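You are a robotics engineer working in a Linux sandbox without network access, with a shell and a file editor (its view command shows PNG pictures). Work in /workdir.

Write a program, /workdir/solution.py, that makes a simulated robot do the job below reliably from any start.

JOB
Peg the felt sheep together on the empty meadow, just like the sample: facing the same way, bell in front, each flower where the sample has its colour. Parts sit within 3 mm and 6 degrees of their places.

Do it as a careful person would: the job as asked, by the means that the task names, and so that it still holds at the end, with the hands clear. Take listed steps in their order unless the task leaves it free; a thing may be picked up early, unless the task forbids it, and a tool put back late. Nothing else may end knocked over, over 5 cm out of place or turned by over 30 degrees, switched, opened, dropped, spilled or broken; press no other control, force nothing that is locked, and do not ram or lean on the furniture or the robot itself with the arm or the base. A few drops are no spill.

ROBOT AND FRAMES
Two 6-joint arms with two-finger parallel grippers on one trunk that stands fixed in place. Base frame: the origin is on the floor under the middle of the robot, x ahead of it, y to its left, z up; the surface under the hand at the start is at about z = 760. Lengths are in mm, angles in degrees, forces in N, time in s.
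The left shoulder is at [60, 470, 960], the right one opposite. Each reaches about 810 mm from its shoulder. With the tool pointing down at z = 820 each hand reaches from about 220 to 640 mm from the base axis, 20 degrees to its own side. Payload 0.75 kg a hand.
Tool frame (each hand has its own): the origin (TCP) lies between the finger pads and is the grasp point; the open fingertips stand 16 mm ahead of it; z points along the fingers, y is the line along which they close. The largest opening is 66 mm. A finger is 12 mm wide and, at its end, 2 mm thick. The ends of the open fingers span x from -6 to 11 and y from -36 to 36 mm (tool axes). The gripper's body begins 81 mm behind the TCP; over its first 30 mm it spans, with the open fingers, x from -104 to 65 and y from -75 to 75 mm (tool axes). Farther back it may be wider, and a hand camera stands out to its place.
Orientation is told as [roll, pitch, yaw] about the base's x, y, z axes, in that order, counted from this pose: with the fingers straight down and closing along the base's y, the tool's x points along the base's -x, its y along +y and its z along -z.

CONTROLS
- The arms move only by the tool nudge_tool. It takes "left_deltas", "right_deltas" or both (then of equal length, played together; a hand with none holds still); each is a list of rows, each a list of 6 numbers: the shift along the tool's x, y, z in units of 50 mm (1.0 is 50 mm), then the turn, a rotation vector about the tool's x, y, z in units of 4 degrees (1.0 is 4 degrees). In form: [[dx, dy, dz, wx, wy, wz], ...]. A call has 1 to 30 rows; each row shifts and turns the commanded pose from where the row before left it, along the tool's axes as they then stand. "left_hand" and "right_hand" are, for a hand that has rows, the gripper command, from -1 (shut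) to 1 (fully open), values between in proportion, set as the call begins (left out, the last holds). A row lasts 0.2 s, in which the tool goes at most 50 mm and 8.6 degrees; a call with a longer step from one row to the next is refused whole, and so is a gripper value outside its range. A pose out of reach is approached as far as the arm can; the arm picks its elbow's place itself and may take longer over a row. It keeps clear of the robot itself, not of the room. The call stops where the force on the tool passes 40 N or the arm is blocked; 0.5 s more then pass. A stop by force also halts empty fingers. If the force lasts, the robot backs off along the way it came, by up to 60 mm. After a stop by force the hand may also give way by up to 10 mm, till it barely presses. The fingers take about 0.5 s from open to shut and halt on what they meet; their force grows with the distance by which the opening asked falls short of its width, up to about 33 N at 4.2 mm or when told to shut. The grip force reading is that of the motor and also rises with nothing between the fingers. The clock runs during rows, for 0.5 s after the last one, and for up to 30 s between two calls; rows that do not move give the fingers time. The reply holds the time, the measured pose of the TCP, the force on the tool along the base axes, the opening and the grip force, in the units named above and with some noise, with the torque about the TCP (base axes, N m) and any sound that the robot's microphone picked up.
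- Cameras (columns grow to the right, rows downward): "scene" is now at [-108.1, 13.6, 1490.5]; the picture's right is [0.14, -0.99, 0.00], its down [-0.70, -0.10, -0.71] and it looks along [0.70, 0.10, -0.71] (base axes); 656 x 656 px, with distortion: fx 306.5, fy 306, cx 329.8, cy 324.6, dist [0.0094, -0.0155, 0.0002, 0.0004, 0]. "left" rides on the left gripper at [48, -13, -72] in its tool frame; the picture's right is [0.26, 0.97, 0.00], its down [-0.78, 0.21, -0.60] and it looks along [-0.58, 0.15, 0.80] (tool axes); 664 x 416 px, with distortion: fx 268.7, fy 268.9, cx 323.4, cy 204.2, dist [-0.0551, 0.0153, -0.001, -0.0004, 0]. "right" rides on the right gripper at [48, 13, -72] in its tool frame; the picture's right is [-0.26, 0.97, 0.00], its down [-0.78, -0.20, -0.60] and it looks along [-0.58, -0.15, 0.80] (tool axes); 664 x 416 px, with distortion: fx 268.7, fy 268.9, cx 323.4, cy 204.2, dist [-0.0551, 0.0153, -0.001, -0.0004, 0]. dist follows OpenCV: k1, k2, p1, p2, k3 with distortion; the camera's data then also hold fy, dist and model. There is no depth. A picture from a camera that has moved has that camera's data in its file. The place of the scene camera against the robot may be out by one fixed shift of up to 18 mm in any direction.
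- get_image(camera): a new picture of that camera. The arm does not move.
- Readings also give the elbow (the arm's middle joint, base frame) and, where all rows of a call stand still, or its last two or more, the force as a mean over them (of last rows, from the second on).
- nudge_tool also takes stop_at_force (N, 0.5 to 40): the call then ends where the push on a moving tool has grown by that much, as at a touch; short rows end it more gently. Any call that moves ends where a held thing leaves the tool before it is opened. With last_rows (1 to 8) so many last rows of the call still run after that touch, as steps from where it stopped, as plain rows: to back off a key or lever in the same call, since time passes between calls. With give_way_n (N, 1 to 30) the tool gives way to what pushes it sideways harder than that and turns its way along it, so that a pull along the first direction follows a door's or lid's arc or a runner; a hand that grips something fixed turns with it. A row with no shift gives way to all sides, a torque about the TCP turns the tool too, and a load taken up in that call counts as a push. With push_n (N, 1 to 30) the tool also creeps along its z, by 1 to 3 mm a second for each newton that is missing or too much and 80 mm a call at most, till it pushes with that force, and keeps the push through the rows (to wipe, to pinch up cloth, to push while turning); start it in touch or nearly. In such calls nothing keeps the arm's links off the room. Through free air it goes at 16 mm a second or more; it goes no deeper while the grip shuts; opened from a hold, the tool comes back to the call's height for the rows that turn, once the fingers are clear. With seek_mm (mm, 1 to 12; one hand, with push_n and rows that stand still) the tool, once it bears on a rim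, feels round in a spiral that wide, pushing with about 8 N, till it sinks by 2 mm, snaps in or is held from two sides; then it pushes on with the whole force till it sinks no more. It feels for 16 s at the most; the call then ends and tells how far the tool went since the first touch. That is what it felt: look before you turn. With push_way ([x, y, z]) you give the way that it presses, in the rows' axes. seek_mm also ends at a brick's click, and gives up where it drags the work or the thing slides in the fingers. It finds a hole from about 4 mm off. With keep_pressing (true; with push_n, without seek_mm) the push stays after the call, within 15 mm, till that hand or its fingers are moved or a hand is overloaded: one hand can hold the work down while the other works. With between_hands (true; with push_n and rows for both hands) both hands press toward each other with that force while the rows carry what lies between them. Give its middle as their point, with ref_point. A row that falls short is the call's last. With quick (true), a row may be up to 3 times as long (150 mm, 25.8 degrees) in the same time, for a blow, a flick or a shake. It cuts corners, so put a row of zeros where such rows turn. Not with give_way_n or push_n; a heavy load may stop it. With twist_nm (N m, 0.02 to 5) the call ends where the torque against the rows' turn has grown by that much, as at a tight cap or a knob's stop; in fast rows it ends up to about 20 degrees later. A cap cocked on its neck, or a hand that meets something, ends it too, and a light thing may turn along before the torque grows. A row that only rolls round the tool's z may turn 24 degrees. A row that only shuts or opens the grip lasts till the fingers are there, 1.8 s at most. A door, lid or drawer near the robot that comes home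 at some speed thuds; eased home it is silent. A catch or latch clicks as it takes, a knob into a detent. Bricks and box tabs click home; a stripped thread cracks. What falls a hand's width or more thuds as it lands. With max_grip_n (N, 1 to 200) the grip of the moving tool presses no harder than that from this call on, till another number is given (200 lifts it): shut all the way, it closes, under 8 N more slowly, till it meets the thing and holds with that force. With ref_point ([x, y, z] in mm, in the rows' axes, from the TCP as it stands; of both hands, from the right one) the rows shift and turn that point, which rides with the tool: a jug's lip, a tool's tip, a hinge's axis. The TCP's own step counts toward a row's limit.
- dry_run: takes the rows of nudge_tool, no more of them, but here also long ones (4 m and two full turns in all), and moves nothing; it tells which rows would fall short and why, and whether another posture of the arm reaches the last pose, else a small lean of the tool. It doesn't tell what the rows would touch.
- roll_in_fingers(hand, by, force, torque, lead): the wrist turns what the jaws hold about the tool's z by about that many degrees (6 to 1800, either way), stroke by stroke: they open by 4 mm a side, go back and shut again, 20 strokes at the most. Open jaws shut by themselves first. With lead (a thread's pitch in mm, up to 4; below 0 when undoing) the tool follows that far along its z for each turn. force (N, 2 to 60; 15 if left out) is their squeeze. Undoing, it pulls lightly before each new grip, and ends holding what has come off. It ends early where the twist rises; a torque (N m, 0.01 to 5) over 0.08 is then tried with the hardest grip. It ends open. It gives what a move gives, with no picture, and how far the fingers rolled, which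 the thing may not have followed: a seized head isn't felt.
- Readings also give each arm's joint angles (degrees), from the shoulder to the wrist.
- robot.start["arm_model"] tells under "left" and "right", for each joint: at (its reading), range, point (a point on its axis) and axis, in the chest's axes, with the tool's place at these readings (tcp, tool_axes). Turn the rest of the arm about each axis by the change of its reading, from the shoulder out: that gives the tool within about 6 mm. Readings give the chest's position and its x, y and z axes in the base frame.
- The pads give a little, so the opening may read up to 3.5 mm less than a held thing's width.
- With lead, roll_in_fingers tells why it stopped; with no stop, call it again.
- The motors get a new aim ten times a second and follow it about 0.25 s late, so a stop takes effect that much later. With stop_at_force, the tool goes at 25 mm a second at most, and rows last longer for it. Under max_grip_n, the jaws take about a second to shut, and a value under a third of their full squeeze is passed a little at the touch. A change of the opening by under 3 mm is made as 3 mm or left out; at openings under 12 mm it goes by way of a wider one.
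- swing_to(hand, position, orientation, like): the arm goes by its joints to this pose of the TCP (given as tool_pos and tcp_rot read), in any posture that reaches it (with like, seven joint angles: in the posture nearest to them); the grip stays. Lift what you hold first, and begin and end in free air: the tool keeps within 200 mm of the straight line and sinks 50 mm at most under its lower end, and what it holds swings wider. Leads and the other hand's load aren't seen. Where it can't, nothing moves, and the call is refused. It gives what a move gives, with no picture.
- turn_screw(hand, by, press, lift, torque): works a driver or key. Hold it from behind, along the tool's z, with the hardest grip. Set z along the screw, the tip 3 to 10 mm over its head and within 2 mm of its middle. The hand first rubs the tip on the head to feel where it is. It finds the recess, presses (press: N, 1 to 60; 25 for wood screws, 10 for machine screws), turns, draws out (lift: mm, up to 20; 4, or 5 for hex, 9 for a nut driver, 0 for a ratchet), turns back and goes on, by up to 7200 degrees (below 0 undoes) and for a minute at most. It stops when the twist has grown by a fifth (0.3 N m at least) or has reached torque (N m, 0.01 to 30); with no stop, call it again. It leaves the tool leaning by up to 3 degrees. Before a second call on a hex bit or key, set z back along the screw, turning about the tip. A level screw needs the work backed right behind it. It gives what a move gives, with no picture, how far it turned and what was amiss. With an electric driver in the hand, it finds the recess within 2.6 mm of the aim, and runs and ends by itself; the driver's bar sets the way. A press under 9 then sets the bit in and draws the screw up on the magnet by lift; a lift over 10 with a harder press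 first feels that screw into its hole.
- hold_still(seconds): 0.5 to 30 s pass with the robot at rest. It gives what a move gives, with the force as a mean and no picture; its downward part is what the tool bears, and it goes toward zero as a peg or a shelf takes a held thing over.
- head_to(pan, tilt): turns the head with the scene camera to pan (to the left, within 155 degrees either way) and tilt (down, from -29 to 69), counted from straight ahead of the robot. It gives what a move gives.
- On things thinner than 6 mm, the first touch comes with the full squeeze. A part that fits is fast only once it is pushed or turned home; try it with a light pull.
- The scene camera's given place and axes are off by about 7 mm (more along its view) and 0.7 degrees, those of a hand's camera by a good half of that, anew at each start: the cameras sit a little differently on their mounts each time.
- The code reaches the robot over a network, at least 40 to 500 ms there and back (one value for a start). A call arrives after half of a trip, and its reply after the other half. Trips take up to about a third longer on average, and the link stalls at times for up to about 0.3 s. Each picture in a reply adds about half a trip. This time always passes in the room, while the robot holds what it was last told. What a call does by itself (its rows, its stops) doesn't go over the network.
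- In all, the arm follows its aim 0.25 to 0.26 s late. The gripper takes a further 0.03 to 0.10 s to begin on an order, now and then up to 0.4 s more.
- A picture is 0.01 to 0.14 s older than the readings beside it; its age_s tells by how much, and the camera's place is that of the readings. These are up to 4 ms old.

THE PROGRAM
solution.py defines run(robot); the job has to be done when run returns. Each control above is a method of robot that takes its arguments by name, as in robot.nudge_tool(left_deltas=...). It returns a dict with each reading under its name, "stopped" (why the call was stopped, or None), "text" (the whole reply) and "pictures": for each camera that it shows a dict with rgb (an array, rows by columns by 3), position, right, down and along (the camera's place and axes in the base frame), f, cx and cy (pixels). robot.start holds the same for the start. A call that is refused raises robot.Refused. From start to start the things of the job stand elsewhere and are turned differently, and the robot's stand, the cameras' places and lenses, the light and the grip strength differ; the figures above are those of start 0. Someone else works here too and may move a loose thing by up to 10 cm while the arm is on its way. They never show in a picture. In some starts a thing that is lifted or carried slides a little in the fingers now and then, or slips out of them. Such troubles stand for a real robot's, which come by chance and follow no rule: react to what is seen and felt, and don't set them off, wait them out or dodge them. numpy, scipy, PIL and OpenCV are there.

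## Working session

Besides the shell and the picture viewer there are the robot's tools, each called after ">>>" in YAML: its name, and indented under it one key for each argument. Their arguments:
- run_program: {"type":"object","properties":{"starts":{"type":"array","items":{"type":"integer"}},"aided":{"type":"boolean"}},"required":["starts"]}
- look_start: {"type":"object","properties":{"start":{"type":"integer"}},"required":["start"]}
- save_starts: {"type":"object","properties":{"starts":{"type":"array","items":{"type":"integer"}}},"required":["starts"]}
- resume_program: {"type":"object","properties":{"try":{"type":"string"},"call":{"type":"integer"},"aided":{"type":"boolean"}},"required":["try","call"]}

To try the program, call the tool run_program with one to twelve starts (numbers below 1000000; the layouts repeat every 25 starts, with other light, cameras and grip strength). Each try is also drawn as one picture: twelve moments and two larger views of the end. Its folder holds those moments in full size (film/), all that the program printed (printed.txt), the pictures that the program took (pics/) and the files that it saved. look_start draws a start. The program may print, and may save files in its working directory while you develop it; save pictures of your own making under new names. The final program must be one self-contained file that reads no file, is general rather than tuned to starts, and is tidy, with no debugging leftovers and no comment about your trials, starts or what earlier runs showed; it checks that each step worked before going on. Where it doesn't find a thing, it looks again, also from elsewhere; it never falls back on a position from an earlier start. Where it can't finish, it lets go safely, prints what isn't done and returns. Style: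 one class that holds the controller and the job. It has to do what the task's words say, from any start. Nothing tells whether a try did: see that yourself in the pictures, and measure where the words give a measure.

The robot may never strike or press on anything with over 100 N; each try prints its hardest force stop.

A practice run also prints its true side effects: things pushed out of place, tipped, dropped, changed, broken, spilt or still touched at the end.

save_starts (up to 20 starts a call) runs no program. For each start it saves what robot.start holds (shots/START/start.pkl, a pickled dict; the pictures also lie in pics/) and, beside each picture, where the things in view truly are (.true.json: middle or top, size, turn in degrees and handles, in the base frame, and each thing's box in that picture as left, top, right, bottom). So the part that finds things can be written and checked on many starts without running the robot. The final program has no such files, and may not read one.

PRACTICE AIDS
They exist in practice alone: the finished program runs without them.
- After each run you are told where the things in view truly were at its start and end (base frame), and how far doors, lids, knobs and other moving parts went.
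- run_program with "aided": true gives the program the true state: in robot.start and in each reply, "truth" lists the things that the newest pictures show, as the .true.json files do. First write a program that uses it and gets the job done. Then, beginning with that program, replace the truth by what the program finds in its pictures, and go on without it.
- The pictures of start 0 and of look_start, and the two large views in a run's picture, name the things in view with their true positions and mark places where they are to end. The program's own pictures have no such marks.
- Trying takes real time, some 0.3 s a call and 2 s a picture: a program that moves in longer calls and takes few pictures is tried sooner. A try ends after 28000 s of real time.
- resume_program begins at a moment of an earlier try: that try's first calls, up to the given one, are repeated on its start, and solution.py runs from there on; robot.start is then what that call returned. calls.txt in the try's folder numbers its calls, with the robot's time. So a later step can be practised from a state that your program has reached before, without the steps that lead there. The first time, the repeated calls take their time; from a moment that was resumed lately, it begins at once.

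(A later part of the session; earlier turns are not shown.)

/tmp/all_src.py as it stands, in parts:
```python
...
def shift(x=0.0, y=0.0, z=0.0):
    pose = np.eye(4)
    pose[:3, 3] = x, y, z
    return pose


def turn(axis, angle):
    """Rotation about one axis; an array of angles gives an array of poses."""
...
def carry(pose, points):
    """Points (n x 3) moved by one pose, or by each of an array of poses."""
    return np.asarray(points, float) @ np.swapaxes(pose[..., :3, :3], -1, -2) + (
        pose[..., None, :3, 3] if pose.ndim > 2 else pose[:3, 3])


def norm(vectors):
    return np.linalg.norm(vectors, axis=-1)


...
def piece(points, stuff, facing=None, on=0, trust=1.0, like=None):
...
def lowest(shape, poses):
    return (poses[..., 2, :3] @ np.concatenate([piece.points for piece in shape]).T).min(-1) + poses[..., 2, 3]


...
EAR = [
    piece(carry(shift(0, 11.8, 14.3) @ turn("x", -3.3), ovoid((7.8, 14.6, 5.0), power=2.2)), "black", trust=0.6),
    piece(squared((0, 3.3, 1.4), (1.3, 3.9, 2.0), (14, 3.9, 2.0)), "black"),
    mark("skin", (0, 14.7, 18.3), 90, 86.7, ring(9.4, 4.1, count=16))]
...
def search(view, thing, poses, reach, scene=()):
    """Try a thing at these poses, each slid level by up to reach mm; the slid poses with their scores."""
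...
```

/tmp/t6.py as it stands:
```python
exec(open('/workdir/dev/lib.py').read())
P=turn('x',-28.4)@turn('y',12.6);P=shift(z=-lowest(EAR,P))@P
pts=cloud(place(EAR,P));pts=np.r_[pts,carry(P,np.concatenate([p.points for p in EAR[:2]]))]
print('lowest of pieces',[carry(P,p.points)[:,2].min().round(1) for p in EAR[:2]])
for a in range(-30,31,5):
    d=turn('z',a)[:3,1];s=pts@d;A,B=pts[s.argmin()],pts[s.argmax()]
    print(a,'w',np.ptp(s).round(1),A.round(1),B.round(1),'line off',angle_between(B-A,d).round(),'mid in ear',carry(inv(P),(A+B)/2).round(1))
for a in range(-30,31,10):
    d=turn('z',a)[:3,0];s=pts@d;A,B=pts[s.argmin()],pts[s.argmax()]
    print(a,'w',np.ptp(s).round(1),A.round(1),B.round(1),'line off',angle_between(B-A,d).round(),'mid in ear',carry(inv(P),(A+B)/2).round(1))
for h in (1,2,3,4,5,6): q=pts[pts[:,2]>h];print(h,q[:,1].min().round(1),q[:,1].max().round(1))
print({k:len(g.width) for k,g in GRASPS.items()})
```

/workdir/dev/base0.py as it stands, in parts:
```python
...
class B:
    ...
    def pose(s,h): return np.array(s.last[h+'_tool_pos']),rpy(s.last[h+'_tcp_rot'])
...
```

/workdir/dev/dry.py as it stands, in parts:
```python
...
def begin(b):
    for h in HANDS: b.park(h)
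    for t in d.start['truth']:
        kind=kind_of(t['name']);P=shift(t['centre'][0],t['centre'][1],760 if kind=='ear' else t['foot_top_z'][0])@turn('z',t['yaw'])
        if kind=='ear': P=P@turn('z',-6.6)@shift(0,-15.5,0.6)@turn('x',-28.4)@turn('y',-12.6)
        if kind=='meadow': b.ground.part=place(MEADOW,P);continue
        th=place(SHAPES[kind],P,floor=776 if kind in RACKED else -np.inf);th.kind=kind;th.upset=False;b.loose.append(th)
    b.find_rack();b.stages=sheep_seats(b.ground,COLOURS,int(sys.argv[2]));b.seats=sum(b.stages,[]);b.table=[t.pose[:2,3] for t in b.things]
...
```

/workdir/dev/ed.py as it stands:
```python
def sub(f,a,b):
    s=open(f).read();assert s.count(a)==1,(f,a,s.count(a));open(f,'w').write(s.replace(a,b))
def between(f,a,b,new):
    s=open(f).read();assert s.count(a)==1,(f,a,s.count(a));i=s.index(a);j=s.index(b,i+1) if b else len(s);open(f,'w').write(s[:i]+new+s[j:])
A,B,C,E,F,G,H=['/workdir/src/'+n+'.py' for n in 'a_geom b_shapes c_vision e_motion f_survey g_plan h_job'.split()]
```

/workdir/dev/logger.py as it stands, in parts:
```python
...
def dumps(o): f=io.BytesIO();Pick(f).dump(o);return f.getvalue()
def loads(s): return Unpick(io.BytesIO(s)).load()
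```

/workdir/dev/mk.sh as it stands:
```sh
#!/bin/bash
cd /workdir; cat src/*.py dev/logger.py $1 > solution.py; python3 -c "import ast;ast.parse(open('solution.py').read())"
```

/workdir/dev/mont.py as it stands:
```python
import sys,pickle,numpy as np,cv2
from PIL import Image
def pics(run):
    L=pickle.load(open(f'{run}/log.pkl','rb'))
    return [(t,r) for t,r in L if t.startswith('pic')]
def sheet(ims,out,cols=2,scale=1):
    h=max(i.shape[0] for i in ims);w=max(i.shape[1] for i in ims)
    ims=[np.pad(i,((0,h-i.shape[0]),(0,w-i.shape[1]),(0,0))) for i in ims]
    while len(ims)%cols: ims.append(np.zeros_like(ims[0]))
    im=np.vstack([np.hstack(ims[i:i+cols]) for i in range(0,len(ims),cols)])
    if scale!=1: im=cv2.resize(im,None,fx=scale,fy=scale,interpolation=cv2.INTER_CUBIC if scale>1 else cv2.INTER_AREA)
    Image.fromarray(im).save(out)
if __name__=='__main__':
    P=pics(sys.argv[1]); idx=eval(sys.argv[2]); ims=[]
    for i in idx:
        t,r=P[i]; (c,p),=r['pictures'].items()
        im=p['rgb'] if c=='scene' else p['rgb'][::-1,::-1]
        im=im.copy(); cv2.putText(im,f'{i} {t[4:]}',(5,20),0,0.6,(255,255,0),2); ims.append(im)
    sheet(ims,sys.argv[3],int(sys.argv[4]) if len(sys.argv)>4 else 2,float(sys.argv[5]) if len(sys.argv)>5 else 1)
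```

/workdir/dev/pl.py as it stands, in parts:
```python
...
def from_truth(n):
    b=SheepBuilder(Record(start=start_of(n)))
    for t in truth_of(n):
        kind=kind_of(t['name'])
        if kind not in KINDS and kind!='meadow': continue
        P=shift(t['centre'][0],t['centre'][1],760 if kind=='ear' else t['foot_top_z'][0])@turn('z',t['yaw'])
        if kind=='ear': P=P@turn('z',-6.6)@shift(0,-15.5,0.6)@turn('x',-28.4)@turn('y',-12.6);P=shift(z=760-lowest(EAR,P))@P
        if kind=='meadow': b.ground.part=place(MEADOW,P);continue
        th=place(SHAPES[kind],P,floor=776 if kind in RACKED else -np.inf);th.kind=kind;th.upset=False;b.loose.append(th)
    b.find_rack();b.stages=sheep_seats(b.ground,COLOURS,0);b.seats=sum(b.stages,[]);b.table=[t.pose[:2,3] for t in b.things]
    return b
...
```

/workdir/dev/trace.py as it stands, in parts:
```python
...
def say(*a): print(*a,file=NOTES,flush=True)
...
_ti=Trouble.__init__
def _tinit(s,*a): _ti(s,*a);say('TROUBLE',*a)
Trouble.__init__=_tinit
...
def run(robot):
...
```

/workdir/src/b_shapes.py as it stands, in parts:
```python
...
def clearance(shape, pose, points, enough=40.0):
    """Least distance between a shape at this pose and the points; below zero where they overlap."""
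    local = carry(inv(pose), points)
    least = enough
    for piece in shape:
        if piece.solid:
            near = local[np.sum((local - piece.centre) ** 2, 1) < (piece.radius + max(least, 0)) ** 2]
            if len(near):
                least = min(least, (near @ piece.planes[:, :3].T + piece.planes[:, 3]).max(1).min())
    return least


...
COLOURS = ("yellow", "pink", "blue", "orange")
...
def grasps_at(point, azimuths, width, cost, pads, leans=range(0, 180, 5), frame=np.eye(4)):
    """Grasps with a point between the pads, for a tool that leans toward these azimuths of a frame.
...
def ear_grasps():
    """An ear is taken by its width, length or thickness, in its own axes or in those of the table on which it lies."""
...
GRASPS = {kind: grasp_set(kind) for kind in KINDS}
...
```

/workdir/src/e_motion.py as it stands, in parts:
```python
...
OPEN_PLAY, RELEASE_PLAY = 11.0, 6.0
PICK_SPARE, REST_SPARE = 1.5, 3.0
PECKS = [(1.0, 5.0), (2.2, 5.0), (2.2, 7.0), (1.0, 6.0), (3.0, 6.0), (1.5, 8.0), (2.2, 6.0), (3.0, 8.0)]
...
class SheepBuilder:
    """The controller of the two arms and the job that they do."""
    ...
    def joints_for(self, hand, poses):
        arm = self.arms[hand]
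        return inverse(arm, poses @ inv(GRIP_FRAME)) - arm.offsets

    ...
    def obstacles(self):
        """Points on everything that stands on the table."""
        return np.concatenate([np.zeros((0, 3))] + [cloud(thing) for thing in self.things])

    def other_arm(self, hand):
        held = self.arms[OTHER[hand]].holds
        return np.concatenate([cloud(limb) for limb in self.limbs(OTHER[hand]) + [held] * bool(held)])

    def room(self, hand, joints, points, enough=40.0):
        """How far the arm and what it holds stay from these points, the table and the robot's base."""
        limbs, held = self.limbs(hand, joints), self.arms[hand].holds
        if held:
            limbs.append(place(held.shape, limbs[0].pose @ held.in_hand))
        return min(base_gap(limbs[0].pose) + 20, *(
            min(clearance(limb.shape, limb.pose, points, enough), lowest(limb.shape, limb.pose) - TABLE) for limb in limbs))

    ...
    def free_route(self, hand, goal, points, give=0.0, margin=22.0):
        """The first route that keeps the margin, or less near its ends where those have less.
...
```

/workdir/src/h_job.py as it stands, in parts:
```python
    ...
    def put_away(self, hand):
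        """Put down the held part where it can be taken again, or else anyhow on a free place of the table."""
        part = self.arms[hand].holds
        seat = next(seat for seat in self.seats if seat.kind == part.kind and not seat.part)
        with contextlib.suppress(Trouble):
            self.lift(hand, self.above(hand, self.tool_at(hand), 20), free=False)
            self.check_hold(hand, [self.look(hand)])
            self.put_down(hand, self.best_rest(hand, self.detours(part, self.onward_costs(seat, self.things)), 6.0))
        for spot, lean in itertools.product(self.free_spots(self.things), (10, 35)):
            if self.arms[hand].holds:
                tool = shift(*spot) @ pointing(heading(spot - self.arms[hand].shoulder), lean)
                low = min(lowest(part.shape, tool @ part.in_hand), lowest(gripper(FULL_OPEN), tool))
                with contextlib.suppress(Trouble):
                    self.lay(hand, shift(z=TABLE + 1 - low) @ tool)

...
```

```bash
cd /workdir && cat > dev/st6.py <<'EOF'
import sys,glob,re,numpy as np
# in-hand changes between successive measurements
for f in sorted(glob.glob(f'/workdir/runs/{sys.argv[1]}*/notes.txt')):
    kind='';n=0
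    for l in open(f):
        if ' pick ' in l: kind=l.split()[3];n=0
        if 'RUB' in l or 'PRESS' in l: n+=10
        m=re.search(r'(hand|  hold) \[([^\]]*)\]',l)
        if m:
            v=np.array(m[2].split(),float);n+=1
            if n<10 and (np.linalg.norm(v[:3])>2.6 or np.linalg.norm(v[3:])>7): print(f.split('/')[-2],kind,n,v,l[:12])
EOF
python3 dev/st6.py 023; python3 dev/st6.py 019; python3 dev/st6.py 017
```

```text
023_start11 leg 2 [ 2.1  0.2 -2.2  1.4  0.5  1.1] [t242 c89]  
023_start11 body 2 [ 6.5 -0.1 -4.5 -2.7  2.1 -3.7] [t826 c379] 
023_start11 ear 1 [ -2.5  -0.2  -0.4   0.  -32.8   0. ]   hold [ -2.
023_start12 blue 2 [-1.6 -0.3  3.3 -0.2  1.9 -0.1] [t270 c124] 
023_start12 leg 2 [ 2.5  0.2 -3.3 -0.4 -1.6 -0.3] [t415 c195] 
023_start12 ear 1 [ 1.9 -0.2  2.8  2.  13.1 -2.4]   hold [ 1.9
023_start14 pink 2 [-1.2  0.3  2.3 -1.1 -5.   0.6] [t617 c203] 
023_start18 leg 2 [ 1.5  0.1 -2.2  0.2 -1.1 -0.4] [t610 c263] 
023_start18 body 2 [-2.5  0.1  3.1 -1.2  2.1  0.6] [t818 c389] 
023_start2 yellow 1 [ 0.4 -0.2  0.4  1.7 -6.8 -1.2]   hold [ 0.4
023_start20 leg 2 [ 2.1  1.  -2.8 -4.5  0.1 -2. ] [t368 c153] 
023_start20 leg 3 [ 2.3 -1.  -1.5 -1.9 -2.9 -1.1] [t371 c156] 
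023_start20 ear 1 [-0.2 -0.2 -0.2  0.8 15.8 -4.7]   hold [-0.2
023_start20 ear 2 [-1.3 -0.3  2.2 -1.3 -9.9 -3.7] [t1100 c507]
023_start22 blue 2 [-1.7 -0.3  2.5  0.3  0.  -0.1] [t309 c118] 
023_start22 yellow 2 [-1.6 -0.2  2.4  0.2  0.6  0.8] [t779 c323] 
023_start22 tuft 2 [ 1.5  0.2 -2.9 -0.5 -0.2  0.5] [t1137 c483]
023_start22 ear 1 [ 0.4 -0.5  0.5 -1.7 11.1 -2.9]   hold [ 0.4
023_start22 ear 2 [-3.3  0.5  2.4  2.   8.5  2.4] [t1597 c669]
023_start22 ear 1 [ 1.9  0.2 -1.  -3.8  1.  -6.7]   hold [ 1.9
023_start4 pink 2 [-1.5 -0.1  2.7  0.5 -2.1  0.5] [t229 c85]  
023_start4 pink 2 [-1.6  0.3  3.  -0.6  1.2  1.2] [t476 c205] 
023_start4 blue 2 [-1.3 -0.3  2.8 -0.2  1.9 -0.5] [t659 c306] 
023_start4 tuft 2 [ 1.2 -0.4 -2.4 -0.3 -1.4  0.5] [t988 c484] 
023_start6 yellow 2 [-1.6 -0.5  4.  -1.2  5.4  0.3] [t157 c49]  
023_start6 leg 3 [ 1.8  0.9 -3.1 -1.1  0.5 -1. ] [t326 c124] 
023_start6 pink 2 [-2.1  0.2  3.2  1.5 -1.   1.7] [t463 c197] 
023_start6 blue 2 [-1.4  0.2  3.5 -0.4 -0.7  0.1] [t536 c232] 
023_start6 tuft 2 [-2.1  0.2 -1.6 -0.3  1.1  0.5] [t1013 c495]
023_start6 collar 2 [-1.4 -0.6  3.4  1.7 -0.9 -0.1] [t1139 c550]
023_start6 ear 1 [ -2.2  -0.1  -0.4  10.  -10.4 -11.8]   hold [ -2.
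023_start6 ear 1 [ 0.5 -0.2 -0.7  9.1  1.8  6.5]   hold [ 0.5
023_start9 leg 2 [ 3.7 -0.9 -3.9 -1.8 -2.5 -2.6] [t255 c92]  
023_start9 pink 2 [-1.3  0.   2.6  0.   1.6  0.7] [t395 c161] 
019_start0 pink 1 [-0.1  1.1  1.7  0.5  4.8 -5.5]   hold [-0.1
019_start0 pink 2 [-1.6 -0.4  3.   3.  -7.7 -0.7] [t154 c50]  
019_start0 pink 2 [-1.5 -0.6  3.1  1.4  1.8  0. ] [t273 c117] 
019_start0 blue 2 [-1.4 -0.5  2.8  0.2 -1.2 -0.8] [t351 c152] 
019_start0 yellow 2 [-1.5 -0.8  2.1  0.3 -1.4  0.5] [t430 c196] 
019_start0 ear 1 [-0.3 -0.2  0.9 -1.3  8.  -1. ]   hold [-0.3
019_start11 blue 2 [-1.5 -0.6  3.1  2.7  1.1 -2.7] [t400 c170] 
019_start11 body 1 [ 1.5 -0.1 -3.   0.8 -2.7  0.6]   hold [ 1.5
019_start11 body 2 [ 2.1  1.7  1.8  0.6 11.  -5.4] [t916 c426] 
019_start2 pink 2 [-1.  -0.3  2.5 -0.3  1.6 -0.5] [t225 c85]  
019_start2 leg 1 [ 1.8 -0.4  0.1 -1.8 -8.1 -1.1]   hold [ 1.8
019_start2 leg 2 [ 0.2 -0.2 -2.3 -3.   8.  -2.2] [t372 c156] 
019_start2 blue 2 [-1.1 -0.2  2.6  0.3  1.1 -0.9] [t497 c225] 
019_start2 leg 2 [-2.7 -0.4  1.7 -0.5  4.5  1.1] [t641 c294] 
019_start2 body 2 [-3.6 -0.6  2.3 -1.2 -0.7 -0.3] [t783 c364] 
019_start2 tuft 2 [ 1.   0.2 -2.5 -0.4 -0.2  0.2] [t942 c429] 
019_start2 collar 2 [ 0.4  0.1 -0.3 -5.1  0.7 -6.1] [t1006 c461]
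019_start4 yellow 2 [-1.6  0.2  2.5 -0.5  4.4 -1.2] [t150 c49]  
019_start4 pink 2 [-1.6  0.2  2.6 -0.2 -2.4 -0.2] [t223 c92]  
019_start5 orange 2 [-1.8 -0.1  2.4  1.9 -1.  -3.4] [t155 c50]  
019_start5 blue 2 [-0.7  1.2  2.5  1.6 -1.9 -2.4] [t208 c81]  
019_start5 pink 2 [-1.4 -0.1  2.4 -0.1 -4.7  1. ] [t282 c117] 
019_start5 leg 3 [-0.8  0.3  2.6 -2.2  0.4  0. ] [t427 c196] 
019_start5 leg 3 [ -1.3   0.    2.   -0.3 -10.4  -0.4] [t787 c367] 
019_start5 leg 3 [ 0.5 -0.1  2.7 -0.3 -1.7 -0.2] [t1159 c536]
019_start5 leg 3 [-1.5  0.1  3.7 -0.5  1.3 -0.2] [t1286 c594]
019_start6 yellow 2 [-1.  -0.2  3.8  0.8  4.1 -1.3] [t170 c52]  
019_start6 leg 2 [ 2.   0.  -1.7 -2.2  2.2 -1.6] [t339 c127] 
019_start6 pink 2 [-2.1  0.2  2.1 -1.  -1.5 -0.4] [t419 c163] 
019_start6 leg 1 [-1.1  0.3 -0.4  1.4  6.8  1.1]   hold [-1.1
019_start6 ear 1 [-0.7  0.2 -0.8  7.1 -3.   2.3]   hold [-0.7
019_start6 ear 1 [ -1.   -0.6  -1.7 -12.   -3.7   4. ]   hold [ -1.
017_start0 pink 2 [-1.7 -0.3  3.3  0.8  1.6  0.8] [t145 c50]  
017_start11 pink 2 [-1.6  0.1  4.  -0.3  2.9 -0.1] [t159 c51]  
017_start2 pink 2 [-1.1 -0.2  2.4 -0.2  1.6 -0. ] [t150 c50]  
017_start2 leg 1 [  2.2  -0.4   0.2  -1.5 -25.   -0.9]   hold [  2.
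017_start2 leg 2 [ 1.9 -0.6 -1.2 -2.8 21.2 -1.4] [t416 c200] 
017_start4 pink 2 [-1.4  0.4  2.5 -0.9 -0.7 -0.7] [t141 c49]  
017_start5 pink 2 [-2.2 -0.2  3.5  0.4  1.1 -1. ] [t142 c50]  
017_start5 leg 1 [ 0.  -0.  -0.   0.5 18.4 -0.1]   hold [ 0. 
017_start5 leg 2 [ -1.5  -0.2   0.9   3.  -16.2   0.1] [t324 c173] 
017_start5 leg 3 [ 0.4 -0.   2.6  1.1 -0.7 -0. ] [t331 c177] 
017_start6 pink 2 [-1.4  0.3  4.5 -1.6 -1.8 -1. ] [t162 c50]  
```

```bash
cd /workdir && cat > /tmp/e.py <<'EOF'
exec(open('dev/ed.py').read())
between(B,'def grasp_set(kind):','GRASPS = {','''def askew(point, width, bite, tilts, azimuths=(0,)):
    """Grasps from all round for a fallen part, whose line of closing is tilted out of the part's own level."""
    return sum((grasps_at(point, (0, 180), width, 2.5, ((bite, 0),), range(0, 180, 10), turn("z", azimuth) @ turn("x", tilt))
                for azimuth in azimuths for tilt in tilts), [])


def grasp_set(rows):
    """Poses of the tool on a part, with the points between the pads, the widths and the costs."""
    return Record(**dict(zip(("pose", "point", "width", "cost"), map(np.array, zip(*rows)))))


ALL_ROUND, RIM_PADS = range(0, 360, 15), ((3, 0), (3, 3))
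''')
between(B,'GRASPS = {','\n\n# ------','''GRASPS = dict.fromkeys(COLOURS, grasp_set(
    grasps_at((0, 0, 37.4), range(0, 360, 60), 22, 0, ((9, 0), (5, 0)))
    + grasps_at((0, 0, 37.4), range(30, 360, 60), 23.4, 0.5, ((9, 0), (5, 0)))
    + askew((0, 0, 37.4), 21.2, 6, (20, -20), (0, 60, 120))
    + [row for frame in turn("z", np.arange(0, 360, 60)) for row in grasps_at(
        carry(frame, (7.5, 0, 37.4)), (0,), 8.4, 4.0, ((2.5, 0),), range(-50, 60, 10), frame @ turn("y", 90) @ turn("z", 90))]))
GRASPS.update(
    leg=grasp_set(grasps_at((0, 0, 47), ALL_ROUND, 11, 0, ((11, 0), (6, 0), (3.5, 0))) + askew((0, 0, 28), 56, 3.5, (90,))),
    body=grasp_set(sum((grasps_at((x, 0, 24), (0, 180), 55, abs(x) / 30, ((14, 0),)) for x in (0, -10, 10)), [])
                   + askew((10, 0, 21), 44, 10, (90,))),
    collar=grasp_set(grasps_at((0, 0, 4.4), [a for a in ALL_ROUND if abs(a % 180 - 90) > 35], 30, 0, RIM_PADS)
                     + grasps_at((0, 0, 4.4), (60, 120, 240, 300), 30, 1.0, RIM_PADS)
                     + grasps_at((-3.8, 0, 4.4), (90, 270), 37.6, 1.5, RIM_PADS)),
    head=grasp_set(grasps_at((4, 0, 17), (0, 180), 36, 0, ((11, 0), (6, 0)))
                   + grasps_at((4, 0, 17), (12, -12, 168, 192), 36.5, 0.6, ((11, 0), (6, 0)))
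                   + grasps_at((0.5, 0, 13), (90, 270), 55, 1.0, ((8, 0),))
                   + askew((4, 0, 17), 36, 8, (30, 60, 90, 120, 150))),
    ear=grasp_set(ear_grasps()),
    tuft=grasp_set(grasps_at((0, 0, 19.7), ALL_ROUND, 19.4, 0, ((6.5, 0), (4, 0)))
                   + askew((0, 0, 19.7), 19.2, 4, (30, -30), range(0, 180, 30)) + askew((0, 0, 14.5), 29, 4, (90,))))
''')
EOF
python3 /tmp/e.py; sed -n '/^ALL_ROUND/,/room for the gripper/p' src/b_shapes.py | tail -8; python3 /tmp/t6.py | tail -1; python3 - <<'EOF'
exec(open('/workdir/dev/lib.py').read())
g=GRASPS['yellow'];k=np.flatnonzero(g.width==8.4)[:22:2]
for i in k: print(g.pose[i][:3,1].round(2),g.pose[i][:3,2].round(2),g.point[i])
EOF
(timeout 500 python3 dev/pf.py 1 yellow leg tuft yellow leg tuft yellow leg tuft > /tmp/pf_a.txt 2>&1 & timeout 500 python3 dev/pf.py 1 body head > /tmp/pf_b.txt 2>&1; wait); cat /tmp/pf_a.txt /tmp/pf_b.txt
```

```text
                   + grasps_at((0.5, 0, 13), (90, 270), 55, 1.0, ((8, 0),))
                   + askew((4, 0, 17), 36, 8, (30, 60, 90, 120, 150))),
    ear=grasp_set(ear_grasps()),
    tuft=grasp_set(grasps_at((0, 0, 19.7), ALL_ROUND, 19.4, 0, ((6.5, 0), (4, 0)))
                   + askew((0, 0, 19.7), 19.2, 4, (30, -30), range(0, 180, 30)) + askew((0, 0, 14.5), 29, 4, (90,))))


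# ---------------------------------------------------------------- room for the gripper
{'yellow': 2292, 'pink': 2292, 'blue': 2292, 'orange': 2292, 'leg': 5256, 'body': 504, 'collar': 2880, 'head': 1368, 'ear': 2944, 'tuft': 4392}
[-0.  0.  1.] [-0.64 -0.77  0.  ] [ 7.5  0.  37.4]
[-0.  0.  1.] [-0.77 -0.64 -0.  ] [ 7.5  0.  37.4]
[-0.  0.  1.] [-0.87 -0.5  -0.  ] [ 7.5  0.  37.4]
[-0.  0.  1.] [-0.94 -0.34 -0.  ] [ 7.5  0.  37.4]
[-0.  0.  1.] [-0.98 -0.17 -0.  ] [ 7.5  0.  37.4]
[-0.  0.  1.] [-1.  0. -0.] [ 7.5  0.  37.4]
[-0.  0.  1.] [-0.98  0.17 -0.  ] [ 7.5  0.  37.4]
[-0.  0.  1.] [-0.94  0.34 -0.  ] [ 7.5  0.  37.4]
[-0.  0.  1.] [-0.87  0.5  -0.  ] [ 7.5  0.  37.4]
[-0.  0.  1.] [-0.77  0.64 -0.  ] [ 7.5  0.  37.4]
[-0.  0.  1.] [-0.64  0.77 -0.  ] [ 7.5  0.  37.4]
yellow (0, 78) n11 at [509. 137. 777.] lv 774.0:  L33w23:2.3 OK 1s
yellow (0, 78) n10 at [606. -86. 763.] lv 760.0:  L78w22:inf 0s
yellow (180, 0) n9 at [575.  13. 823.] lv 780.0:  L180w22:inf 0s
yellow (180, 0) n0 at [ 642. -248.  803.] lv 760.0:  L180w22:inf 5s
leg (90, 0) n18 at [507.  20. 786.] lv 780.0:  R38w11:3.2 OK 1s
leg (90, 0) n4 at [471. -77. 766.] lv 760.0:  R25w11:11.9 OK 24s
tuft (70, 0) n6 at [590. -87. 763.] lv 760.0:  R35w19:1.5 OK 1s
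tuft (70, 0) n7 at [403. -47. 783.] lv 780.0:  L70w19:inf 1s
yellow (0, 78) n16 at [519.  14. 783.] lv 780.0:  R47w23:11.2~78 L33w23:2.5 OK 6s
yellow (0, 78) n1 at [680.  21. 763.] lv 760.0:  L78w22:inf 0s
yellow (180, 0) n22 at [455.  74. 817.] lv 774.0:  L180w22:inf 5s
yellow (180, 0) n19 at [531.  13. 823.] lv 780.0:  L180w22:inf 5s
leg (90, 0) n18 at [551.  37. 786.] lv 780.0:  L35w11:5.7 OK 1s
leg (90, 0) n19 at [469. -71. 766.] lv 760.0:  L90w11:inf 11s
tuft (70, 0) n3 at [584. -93. 783.] lv 780.0:  L70w19:inf 1s
tuft (70, 0) n20 at [490.   9. 777.] lv 774.0:  L17w19:6.4 OK 14s
yellow (0, 78) n6 at [649.  81. 763.] lv 760.0:  L41w8:12.6~78 L33w23:2.3 OK 6s
yellow (0, 78) n3 at [720.  24. 763.] lv 760.0:  L78w22:inf 0s
yellow (180, 0) n12 at [612. -85. 823.] lv 780.0:  L180w22:inf 0s
yellow (180, 0) n19 at [620. -22. 803.] lv 760.0:  L180w22:inf 0s
leg (90, 0) n15 at [ 648. -249.  766.] lv 760.0:  R30w11:5.1 OK 8s
leg (90, 0) n9 at [564. -85. 766.] lv 760.0:  L90w11:inf 1s
tuft (70, 0) n21 at [613. -56. 783.] lv 780.0:  L70w19:inf 0s
tuft (70, 0) n12 at [414. -95. 763.] lv 760.0:  R10w19:3.1 OK 1s
body (0, 90) n11 at [ 673. -114.  788.] lv 760.0:  R40w44:13.1~90 L40w55:2.1 OK 5s
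body (0, 90) n18 at [590.  20. 788.] lv 760.0:  L50w44:10.6~90 R40w55:1.6 OK 6s
body (0, -90) n1 at [640. 102. 788.] lv 760.0:  L90w55:inf 0s
body (0, -90) n2 at [ 722. -137.  788.] lv 760.0:  L90w55:inf 0s
body (90, 0) n23 at [ 621. -142.  804.] lv 760.0:  R30w44:12.2~90 L45w55:4.5~0 R20w55:0.3 OK 7s
body (90, 0) n14 at [409.  31. 824.] lv 780.0:  L15w55:6.3~90 L45w55:1.6 OK 6s
body (-90, 0) n9 at [618. -74. 804.] lv 760.0:  R40w44:10.6~90 R50w55:2.2 OK 4s
body (-90, 0) n21 at [464.   1. 818.] lv 774.0:  R30w55:7.0~90 R55w55:1.7 OK 5s
body (-155, 0) n16 at [ 601. -172.  837.] lv 760.0:  L155w55:inf 0s
body (-155, 0) n12 at [ 567. -205.  837.] lv 760.0:  R25w55:7.3~90 R55w55:1.9 OK 4s
head (0, 90) n13 at [660. -52. 778.] lv 760.0:  L90w36:inf 0s
head (0, 90) n9 at [655. -26. 778.] lv 760.0:  L90w36:inf 0s
head (0, -90) n14 at [424.  14. 798.] lv 780.0:  L90w36:inf 0s
head (0, -90) n2 at [ 552. -109.  798.] lv 780.0:  L90w36:inf 0s
head (0, 180) n6 at [639.  78. 795.] lv 760.0:  L45w55:15.1~90 R45w55:7.5~0 R50w36:2.3 OK 29s
head (0, 180) n2 at [646.  78. 795.] lv 760.0:  L45w55:14.5~90 L30w55:6.3 OK 28s
head (-20, 0) n24 at [479.  42. 768.] lv 760.0:  L16w36:4.7~0 L15w36:0.2 OK 5s
head (-20, 0) n24 at [432.  71. 768.] lv 760.0:  L30w36:0.8 OK 0s
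head (0, 45) n12 at [615. -73. 787.] lv 780.0:  L45w36:inf 0s
head (0, 45) n10 at [680. -29. 767.] lv 760.0:  L45w36:inf 0s
head (0, -45) n8 at [714. -42. 768.] lv 760.0:  L45w36:inf 0s
head (0, -45) n23 at [622. -31. 768.] lv 760.0:  L45w36:inf 0s
head (0, 135) n15 at [ 571. -143.  810.] lv 780.0:  L135w36:inf 0s
head (0, 135) n0 at [556.  65. 790.] lv 760.0:  L25w36:16.4~90 R55w55:2.8 OK 11s
head (0, -135) n22 at [690. -67. 790.] lv 760.0:  L135w36:inf 0s
head (0, -135) n9 at [548.  61. 790.] lv 760.0:  L25w36:17.1~90 L35w55:3.3 OK 12s
```

```bash
cd /workdir && bash dev/mk.sh dev/trace.py && ( (time python3 dev/dry.py 12 0) 2>&1 | tail -6 &  (time python3 dev/dry.py 9 0) 2>&1 | tail -6; wait); for n in 12 09; do egrep "pick ear|TROUBLE|detours|Error|File|END|finished|not done" /tmp/dry/${n}_0/notes.txt | tail -12; done
```

```text
calls 307 rows 3205 pics 186
rss MB 373.734375

real	1m23.036s
user	1m14.560s
sys	0m6.313s
calls 341 rows 3753 pics 190
rss MB 392.9921875

real	1m57.127s
user	1m47.064s
sys	0m9.091s
  detours 227 best 4.9 in 8s
  detours 432 best 7.0 in 20s
[t830 c475]  pick ear right lean 15/20 w 15.6 cost 8.8 rest [507. -36. 761.]
[t873 c496]  pick ear right lean 46/15 w 16.6 cost 4.5  [ 423. -180.  763.]
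TROUBLE no ear part is in reach
TROUBLE no ear part is in reach
END 921.1000000000583 115.77837347984314
  detours 251 best 4.9 in 4s
[t733 c456]  pick ear left lean 60/33 w 15.6 cost 4.0  [642. 250. 761.]
TROUBLE no ear part is in reach
TROUBLE no ear part is in reach
END 794.5000000000356 81.70171546936035
```

```bash
cd /workdir && python3 - <<'EOF'
exec(open('dev/ed.py').read())
sub('dev/dry.py',"@turn('x',-28.4)@turn('y',-12.6)","@turn('x',-28.4)@turn('y',-12.6);P=shift(z=760-lowest(EAR,P))@P")
EOF
( (time python3 dev/dry.py 12 0) 2>&1 | tail -6 &  (time python3 dev/dry.py 9 0) 2>&1 | tail -6; wait); for n in 12 09; do egrep "pick ear|TROUBLE|detours|Error|File|END|finished|not done| grip" /tmp/dry/${n}_0/notes.txt | tail -14; done
```

```text
calls 461 rows 5175 pics 250
rss MB 402.65625

real	3m26.158s
user	3m3.292s
sys	0m16.811s
calls 422 rows 4414 pics 241
rss MB 386.46875

real	3m26.759s
user	3m1.036s
sys	0m18.875s
[t884 c504]   grip 16.6 0.0 F [0.1, -0.1, 0.0] q [ 35.  36.  95.  20.  45. -80.]
  detours 432 best 8.5 in 22s
[t921 c531]  pick ear left lean 52/40 w 31.3 cost 16.7 rest [692. 174. 763.]
[t940 c540]   grip 31.3 0.0 F [-0.1, 1.0, 0.2] q [  31.   63.   50.  -28.   32. -139.]
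  detours 432 best 8.5 in 20s
[t970 c553]  pick ear right lean 15/18 w 15.6 cost 10.2 rest [461. -95. 763.]
[t995 c564]   grip 15.6 0.0 F [0.1, -0.1, 0.0] q [39. 40. 87. 17. 39. -6.]
[t1041 c592]  pick ear left lean 55/55 w 15.6 cost 5.0  [413.  -0. 765.]
[t1064 c602]   grip 15.6 0.0 F [-0.1, 1.0, 0.2] q [  39.   46.   92.   89.   41. -123.]
  detours 227 best 5.8 in 15s
[t1120 c638]   grip 19.4 0.0 F [-0.1, 1.0, 0.2] q [  41.   65.   50.  -37.   21. -135.]
[t1202 c679]   grip 19.4 0.0 F [0.1, -0.1, 0.0] q [ 63.  48.  70. -29.  60.  93.]
the sheep is finished
END 1265.500000000123 204.82564878463745
[t807 c501]   grip 31.3 0.1 F [0.0, -0.9, 0.8] q [21. 68. 45.  9. 17. -9.]
TROUBLE the ear part has nowhere to go
  detours 480 best 7.3 in 28s
  detours 480 best 7.3 in 28s
[t831 c515]  pick ear left lean 5/26 w 15.6 cost 8.8 rest [357. -45. 763.]
[t847 c524]   grip 15.6 0.1 F [0.0, -0.9, 0.8] q [ 50.  52.  66.  30.  56. 121.]
[t888 c552]  pick ear left lean 50/50 w 15.6 cost 3.8  [469. 112. 765.]
[t913 c563]   grip 15.6 0.1 F [0.0, -0.9, 0.8] q [ 59.  46.  89. -68.  53. 120.]
[t967 c599]   grip 19.4 0.1 F [0.0, -0.9, 0.8] q [ 22.  63.  51.  52.  29. -67.]
TROUBLE the right arm has no free way
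  detours 240 best 8.4 in 14s
[t1033 c631]   grip 19.4 0.0 F [0.9, 0.0, -0.2] q [ 64.  50.  68. -22.  64. -76.]
the sheep is finished
END 1093.8000000000904 205.35965299606323
```

```bash
cd /workdir && grep -B14 -A8 "no free way" /tmp/dry/09_0/notes.txt | cut -c1-170 | head -40
```

```text
   PRESS ear [1.2 9. ] [ -0.1   0.1 -10.3] F [0.0, -0.9, 0.8] sag [-0.  -1.5 -1.3  0.   0.2  0.2]
[t948 c585]   meas w 0.00 m 1.00 n 61 seat [0. 0. 0. 0. 0. 0.] hand [-0. -0. -0. -0.  0. -0.] rel [  0.    0.1 -10.3   0.8   0.4   0.2]
   SINK [1. 5. 9.] [ -0.1   0.1 -10.3] True
[t955 c591]   meas w 0.00 m 1.00 n 59 seat [ 0. -0.  0.  0.  0.  0.] rel [0. 0. 0. 0. 0. 0.]
  DONE ear [0. 0.] m 1.00
[t955 c591] SEAT tuft 14 try 1
[t955 c591]  pick tuft left lean 50/50 w 19.4 cost 5.2  [686. 134. 760.]
  spot r 0.50 m 1.00 n 81 [0. 0. 0. 0. 0. 0.]
  spot r 0.50 m 1.00 n 94 [ 0. -0.  0.  0.  0. -0.]
   edge [ 0.1 -0.1  0.4] dz -3.0 F [0.0, -0.9, 0.8]
[t967 c599]   grip 19.4 0.1 F [0.0, -0.9, 0.8] q [ 22.  63.  51.  52.  29. -67.]
  hold [-0. -0.  0. -0.  0. -0.] 19.4
  onward 3.4 False
[t982 c607]   meas w 0.00 m 1.00 n 130 seat [ 0.  0.  0.  0.  0. -0.] hand [-0.  0.  0. -0.  0. -0.] rel [  0.7  -0.1   9.1  -0.2  -0.1 135. ]
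TROUBLE the right arm has no free way
the right arm has no free way; looking again
[t983 c609] LETGO {'left': (np.float64(19.4), True), 'right': (66.0, False)}
  hold [-0. -0. -0. -0. -0. -0.] 19.4
  detours 240 best 8.4 in 14s
   edge [-0.4  0.  -0.5] dz -4.0 F [0.0, -0.9, 0.8]
  again tuft r 1.00 upset True tilt 70 [ 0.  0.  0.  0. -0. -0.] true [([686.0, 134.0, 774.0], -22.0, 0), ([388.0, -61.0, 774.0], -147.0, 0)]
[t1012 c621] SEAT tuft 14 try 2
[t1012 c621]  pick tuft right lean 50/20 w 19.4 cost 3.9  [376. -39. 763.]
  spot r 0.50 m 1.00 n 66 [ 0. -0.  0.  0. -0. -0.]
```

```bash
cd /workdir && python3 - <<'EOF'
exec(open('dev/ed.py').read())
sub('dev/trace.py',"say('TROUBLE',*a)","say('TROUBLE',*a,'@',' '.join(f.name for f in traceback.extract_stack()[-14:-1] if f.name not in ('new','run','work','build','attempt')))")
sub(E,"PICK_SPARE, REST_SPARE = 1.5, 3.0","PICK_SPARE, REST_SPARE = 1.5, 5.0")
sub(H,"self.things)), 6.0))","self.things)), 2 * REST_SPARE))")
EOF
bash dev/mk.sh dev/trace.py; python3 - <<'EOF'
s=open('/workdir/dev/dry.py').read()
s=s.replace("run(d);","""_tr=SheepBuilder.travel
def travel(b,hand,pose):
    try: return _tr(b,hand,pose)
    except Trouble:
        r=b.robot;b.robot=None;b.__dict__.pop('lastview',None);open('/tmp/travel.pkl','wb').write(dumps((b,hand,pose)));b.robot=r;raise
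SheepBuilder.travel=travel
run(d);""")
open('/workdir/dev/dry.py','w').write(s)
EOF
python3 dev/dry.py 9 0;  egrep "pick ear|TROUBLE|detours|Error|File|END|finished|not done" /tmp/dry/09_0/notes.txt | tail -14
```

```text
calls 421 rows 4407 pics 240
rss MB 382.6640625
  detours 251 best 4.9 in 4s
[t733 c456]  pick ear left lean 60/33 w 15.6 cost 4.0  [642. 250. 763.]
  detours 480 best 7.3 in 26s
[t795 c493]  pick ear left lean 41/50 w 31.3 cost 17.3 rest [738. 178. 763.]
  detours 480 best 7.3 in 25s
[t830 c513]  pick ear left lean 5/26 w 15.6 cost 8.8 rest [357. -45. 763.]
[t886 c550]  pick ear left lean 50/50 w 15.6 cost 3.8  [469. 112. 765.]
TROUBLE the right arm has no free way @ advance put_down insert watch travel travel
  detours 240 best 8.4 in 14s
the sheep is finished
END 1091.9000000000904 159.00306463241577
```

```bash
cd /workdir && cat > /tmp/t8.py <<'EOF'
exec(open('/workdir/dev/lib.py').read())
b,hand,pose=loads(open('/tmp/travel.pkl','rb').read())
goal=b.joints_for(hand,pose);other=b.other_arm(hand)
print(b.arms[hand].joints,goal,b.room(hand,goal,other),b.room(hand,goal,other,30))
P=np.r_[b.obstacles(),other]
for g in (0,2.,10.): r=b.free_route(hand,goal,P,g);print(g,None if r is None else len(r))
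EOF
python3 /tmp/t8.py
```

```text
[ 30.38  37.92  63.55  39.86  37.47 -92.79] [ 43.38  31.18  87.59 -21.87  23.54  30.54] 18.97770310863092 30
0 22
2.0 22
10.0 22
```

```bash
cd /workdir && python3 - <<'EOF'
exec(open('dev/ed.py').read())
sub(B,'''                least = min(least, (near @ piece.planes[:, :3].T + piece.planes[:, 3]).max(1).min())''','''                beyond = (near @ piece.planes[:, :3].T + piece.planes[:, 3]).max(1)
                least = min(least, np.maximum(beyond, norm(near - piece.centre) - piece.radius).min())''')
EOF
python3 /tmp/t8.py; bash dev/mk.sh dev/trace.py
```

```text
[ 30.38  37.92  63.55  39.86  37.47 -92.79] [ 43.38  31.18  87.59 -21.87  23.54  30.54] 30.58081497007953 30
0 22
2.0 22
10.0 22
```

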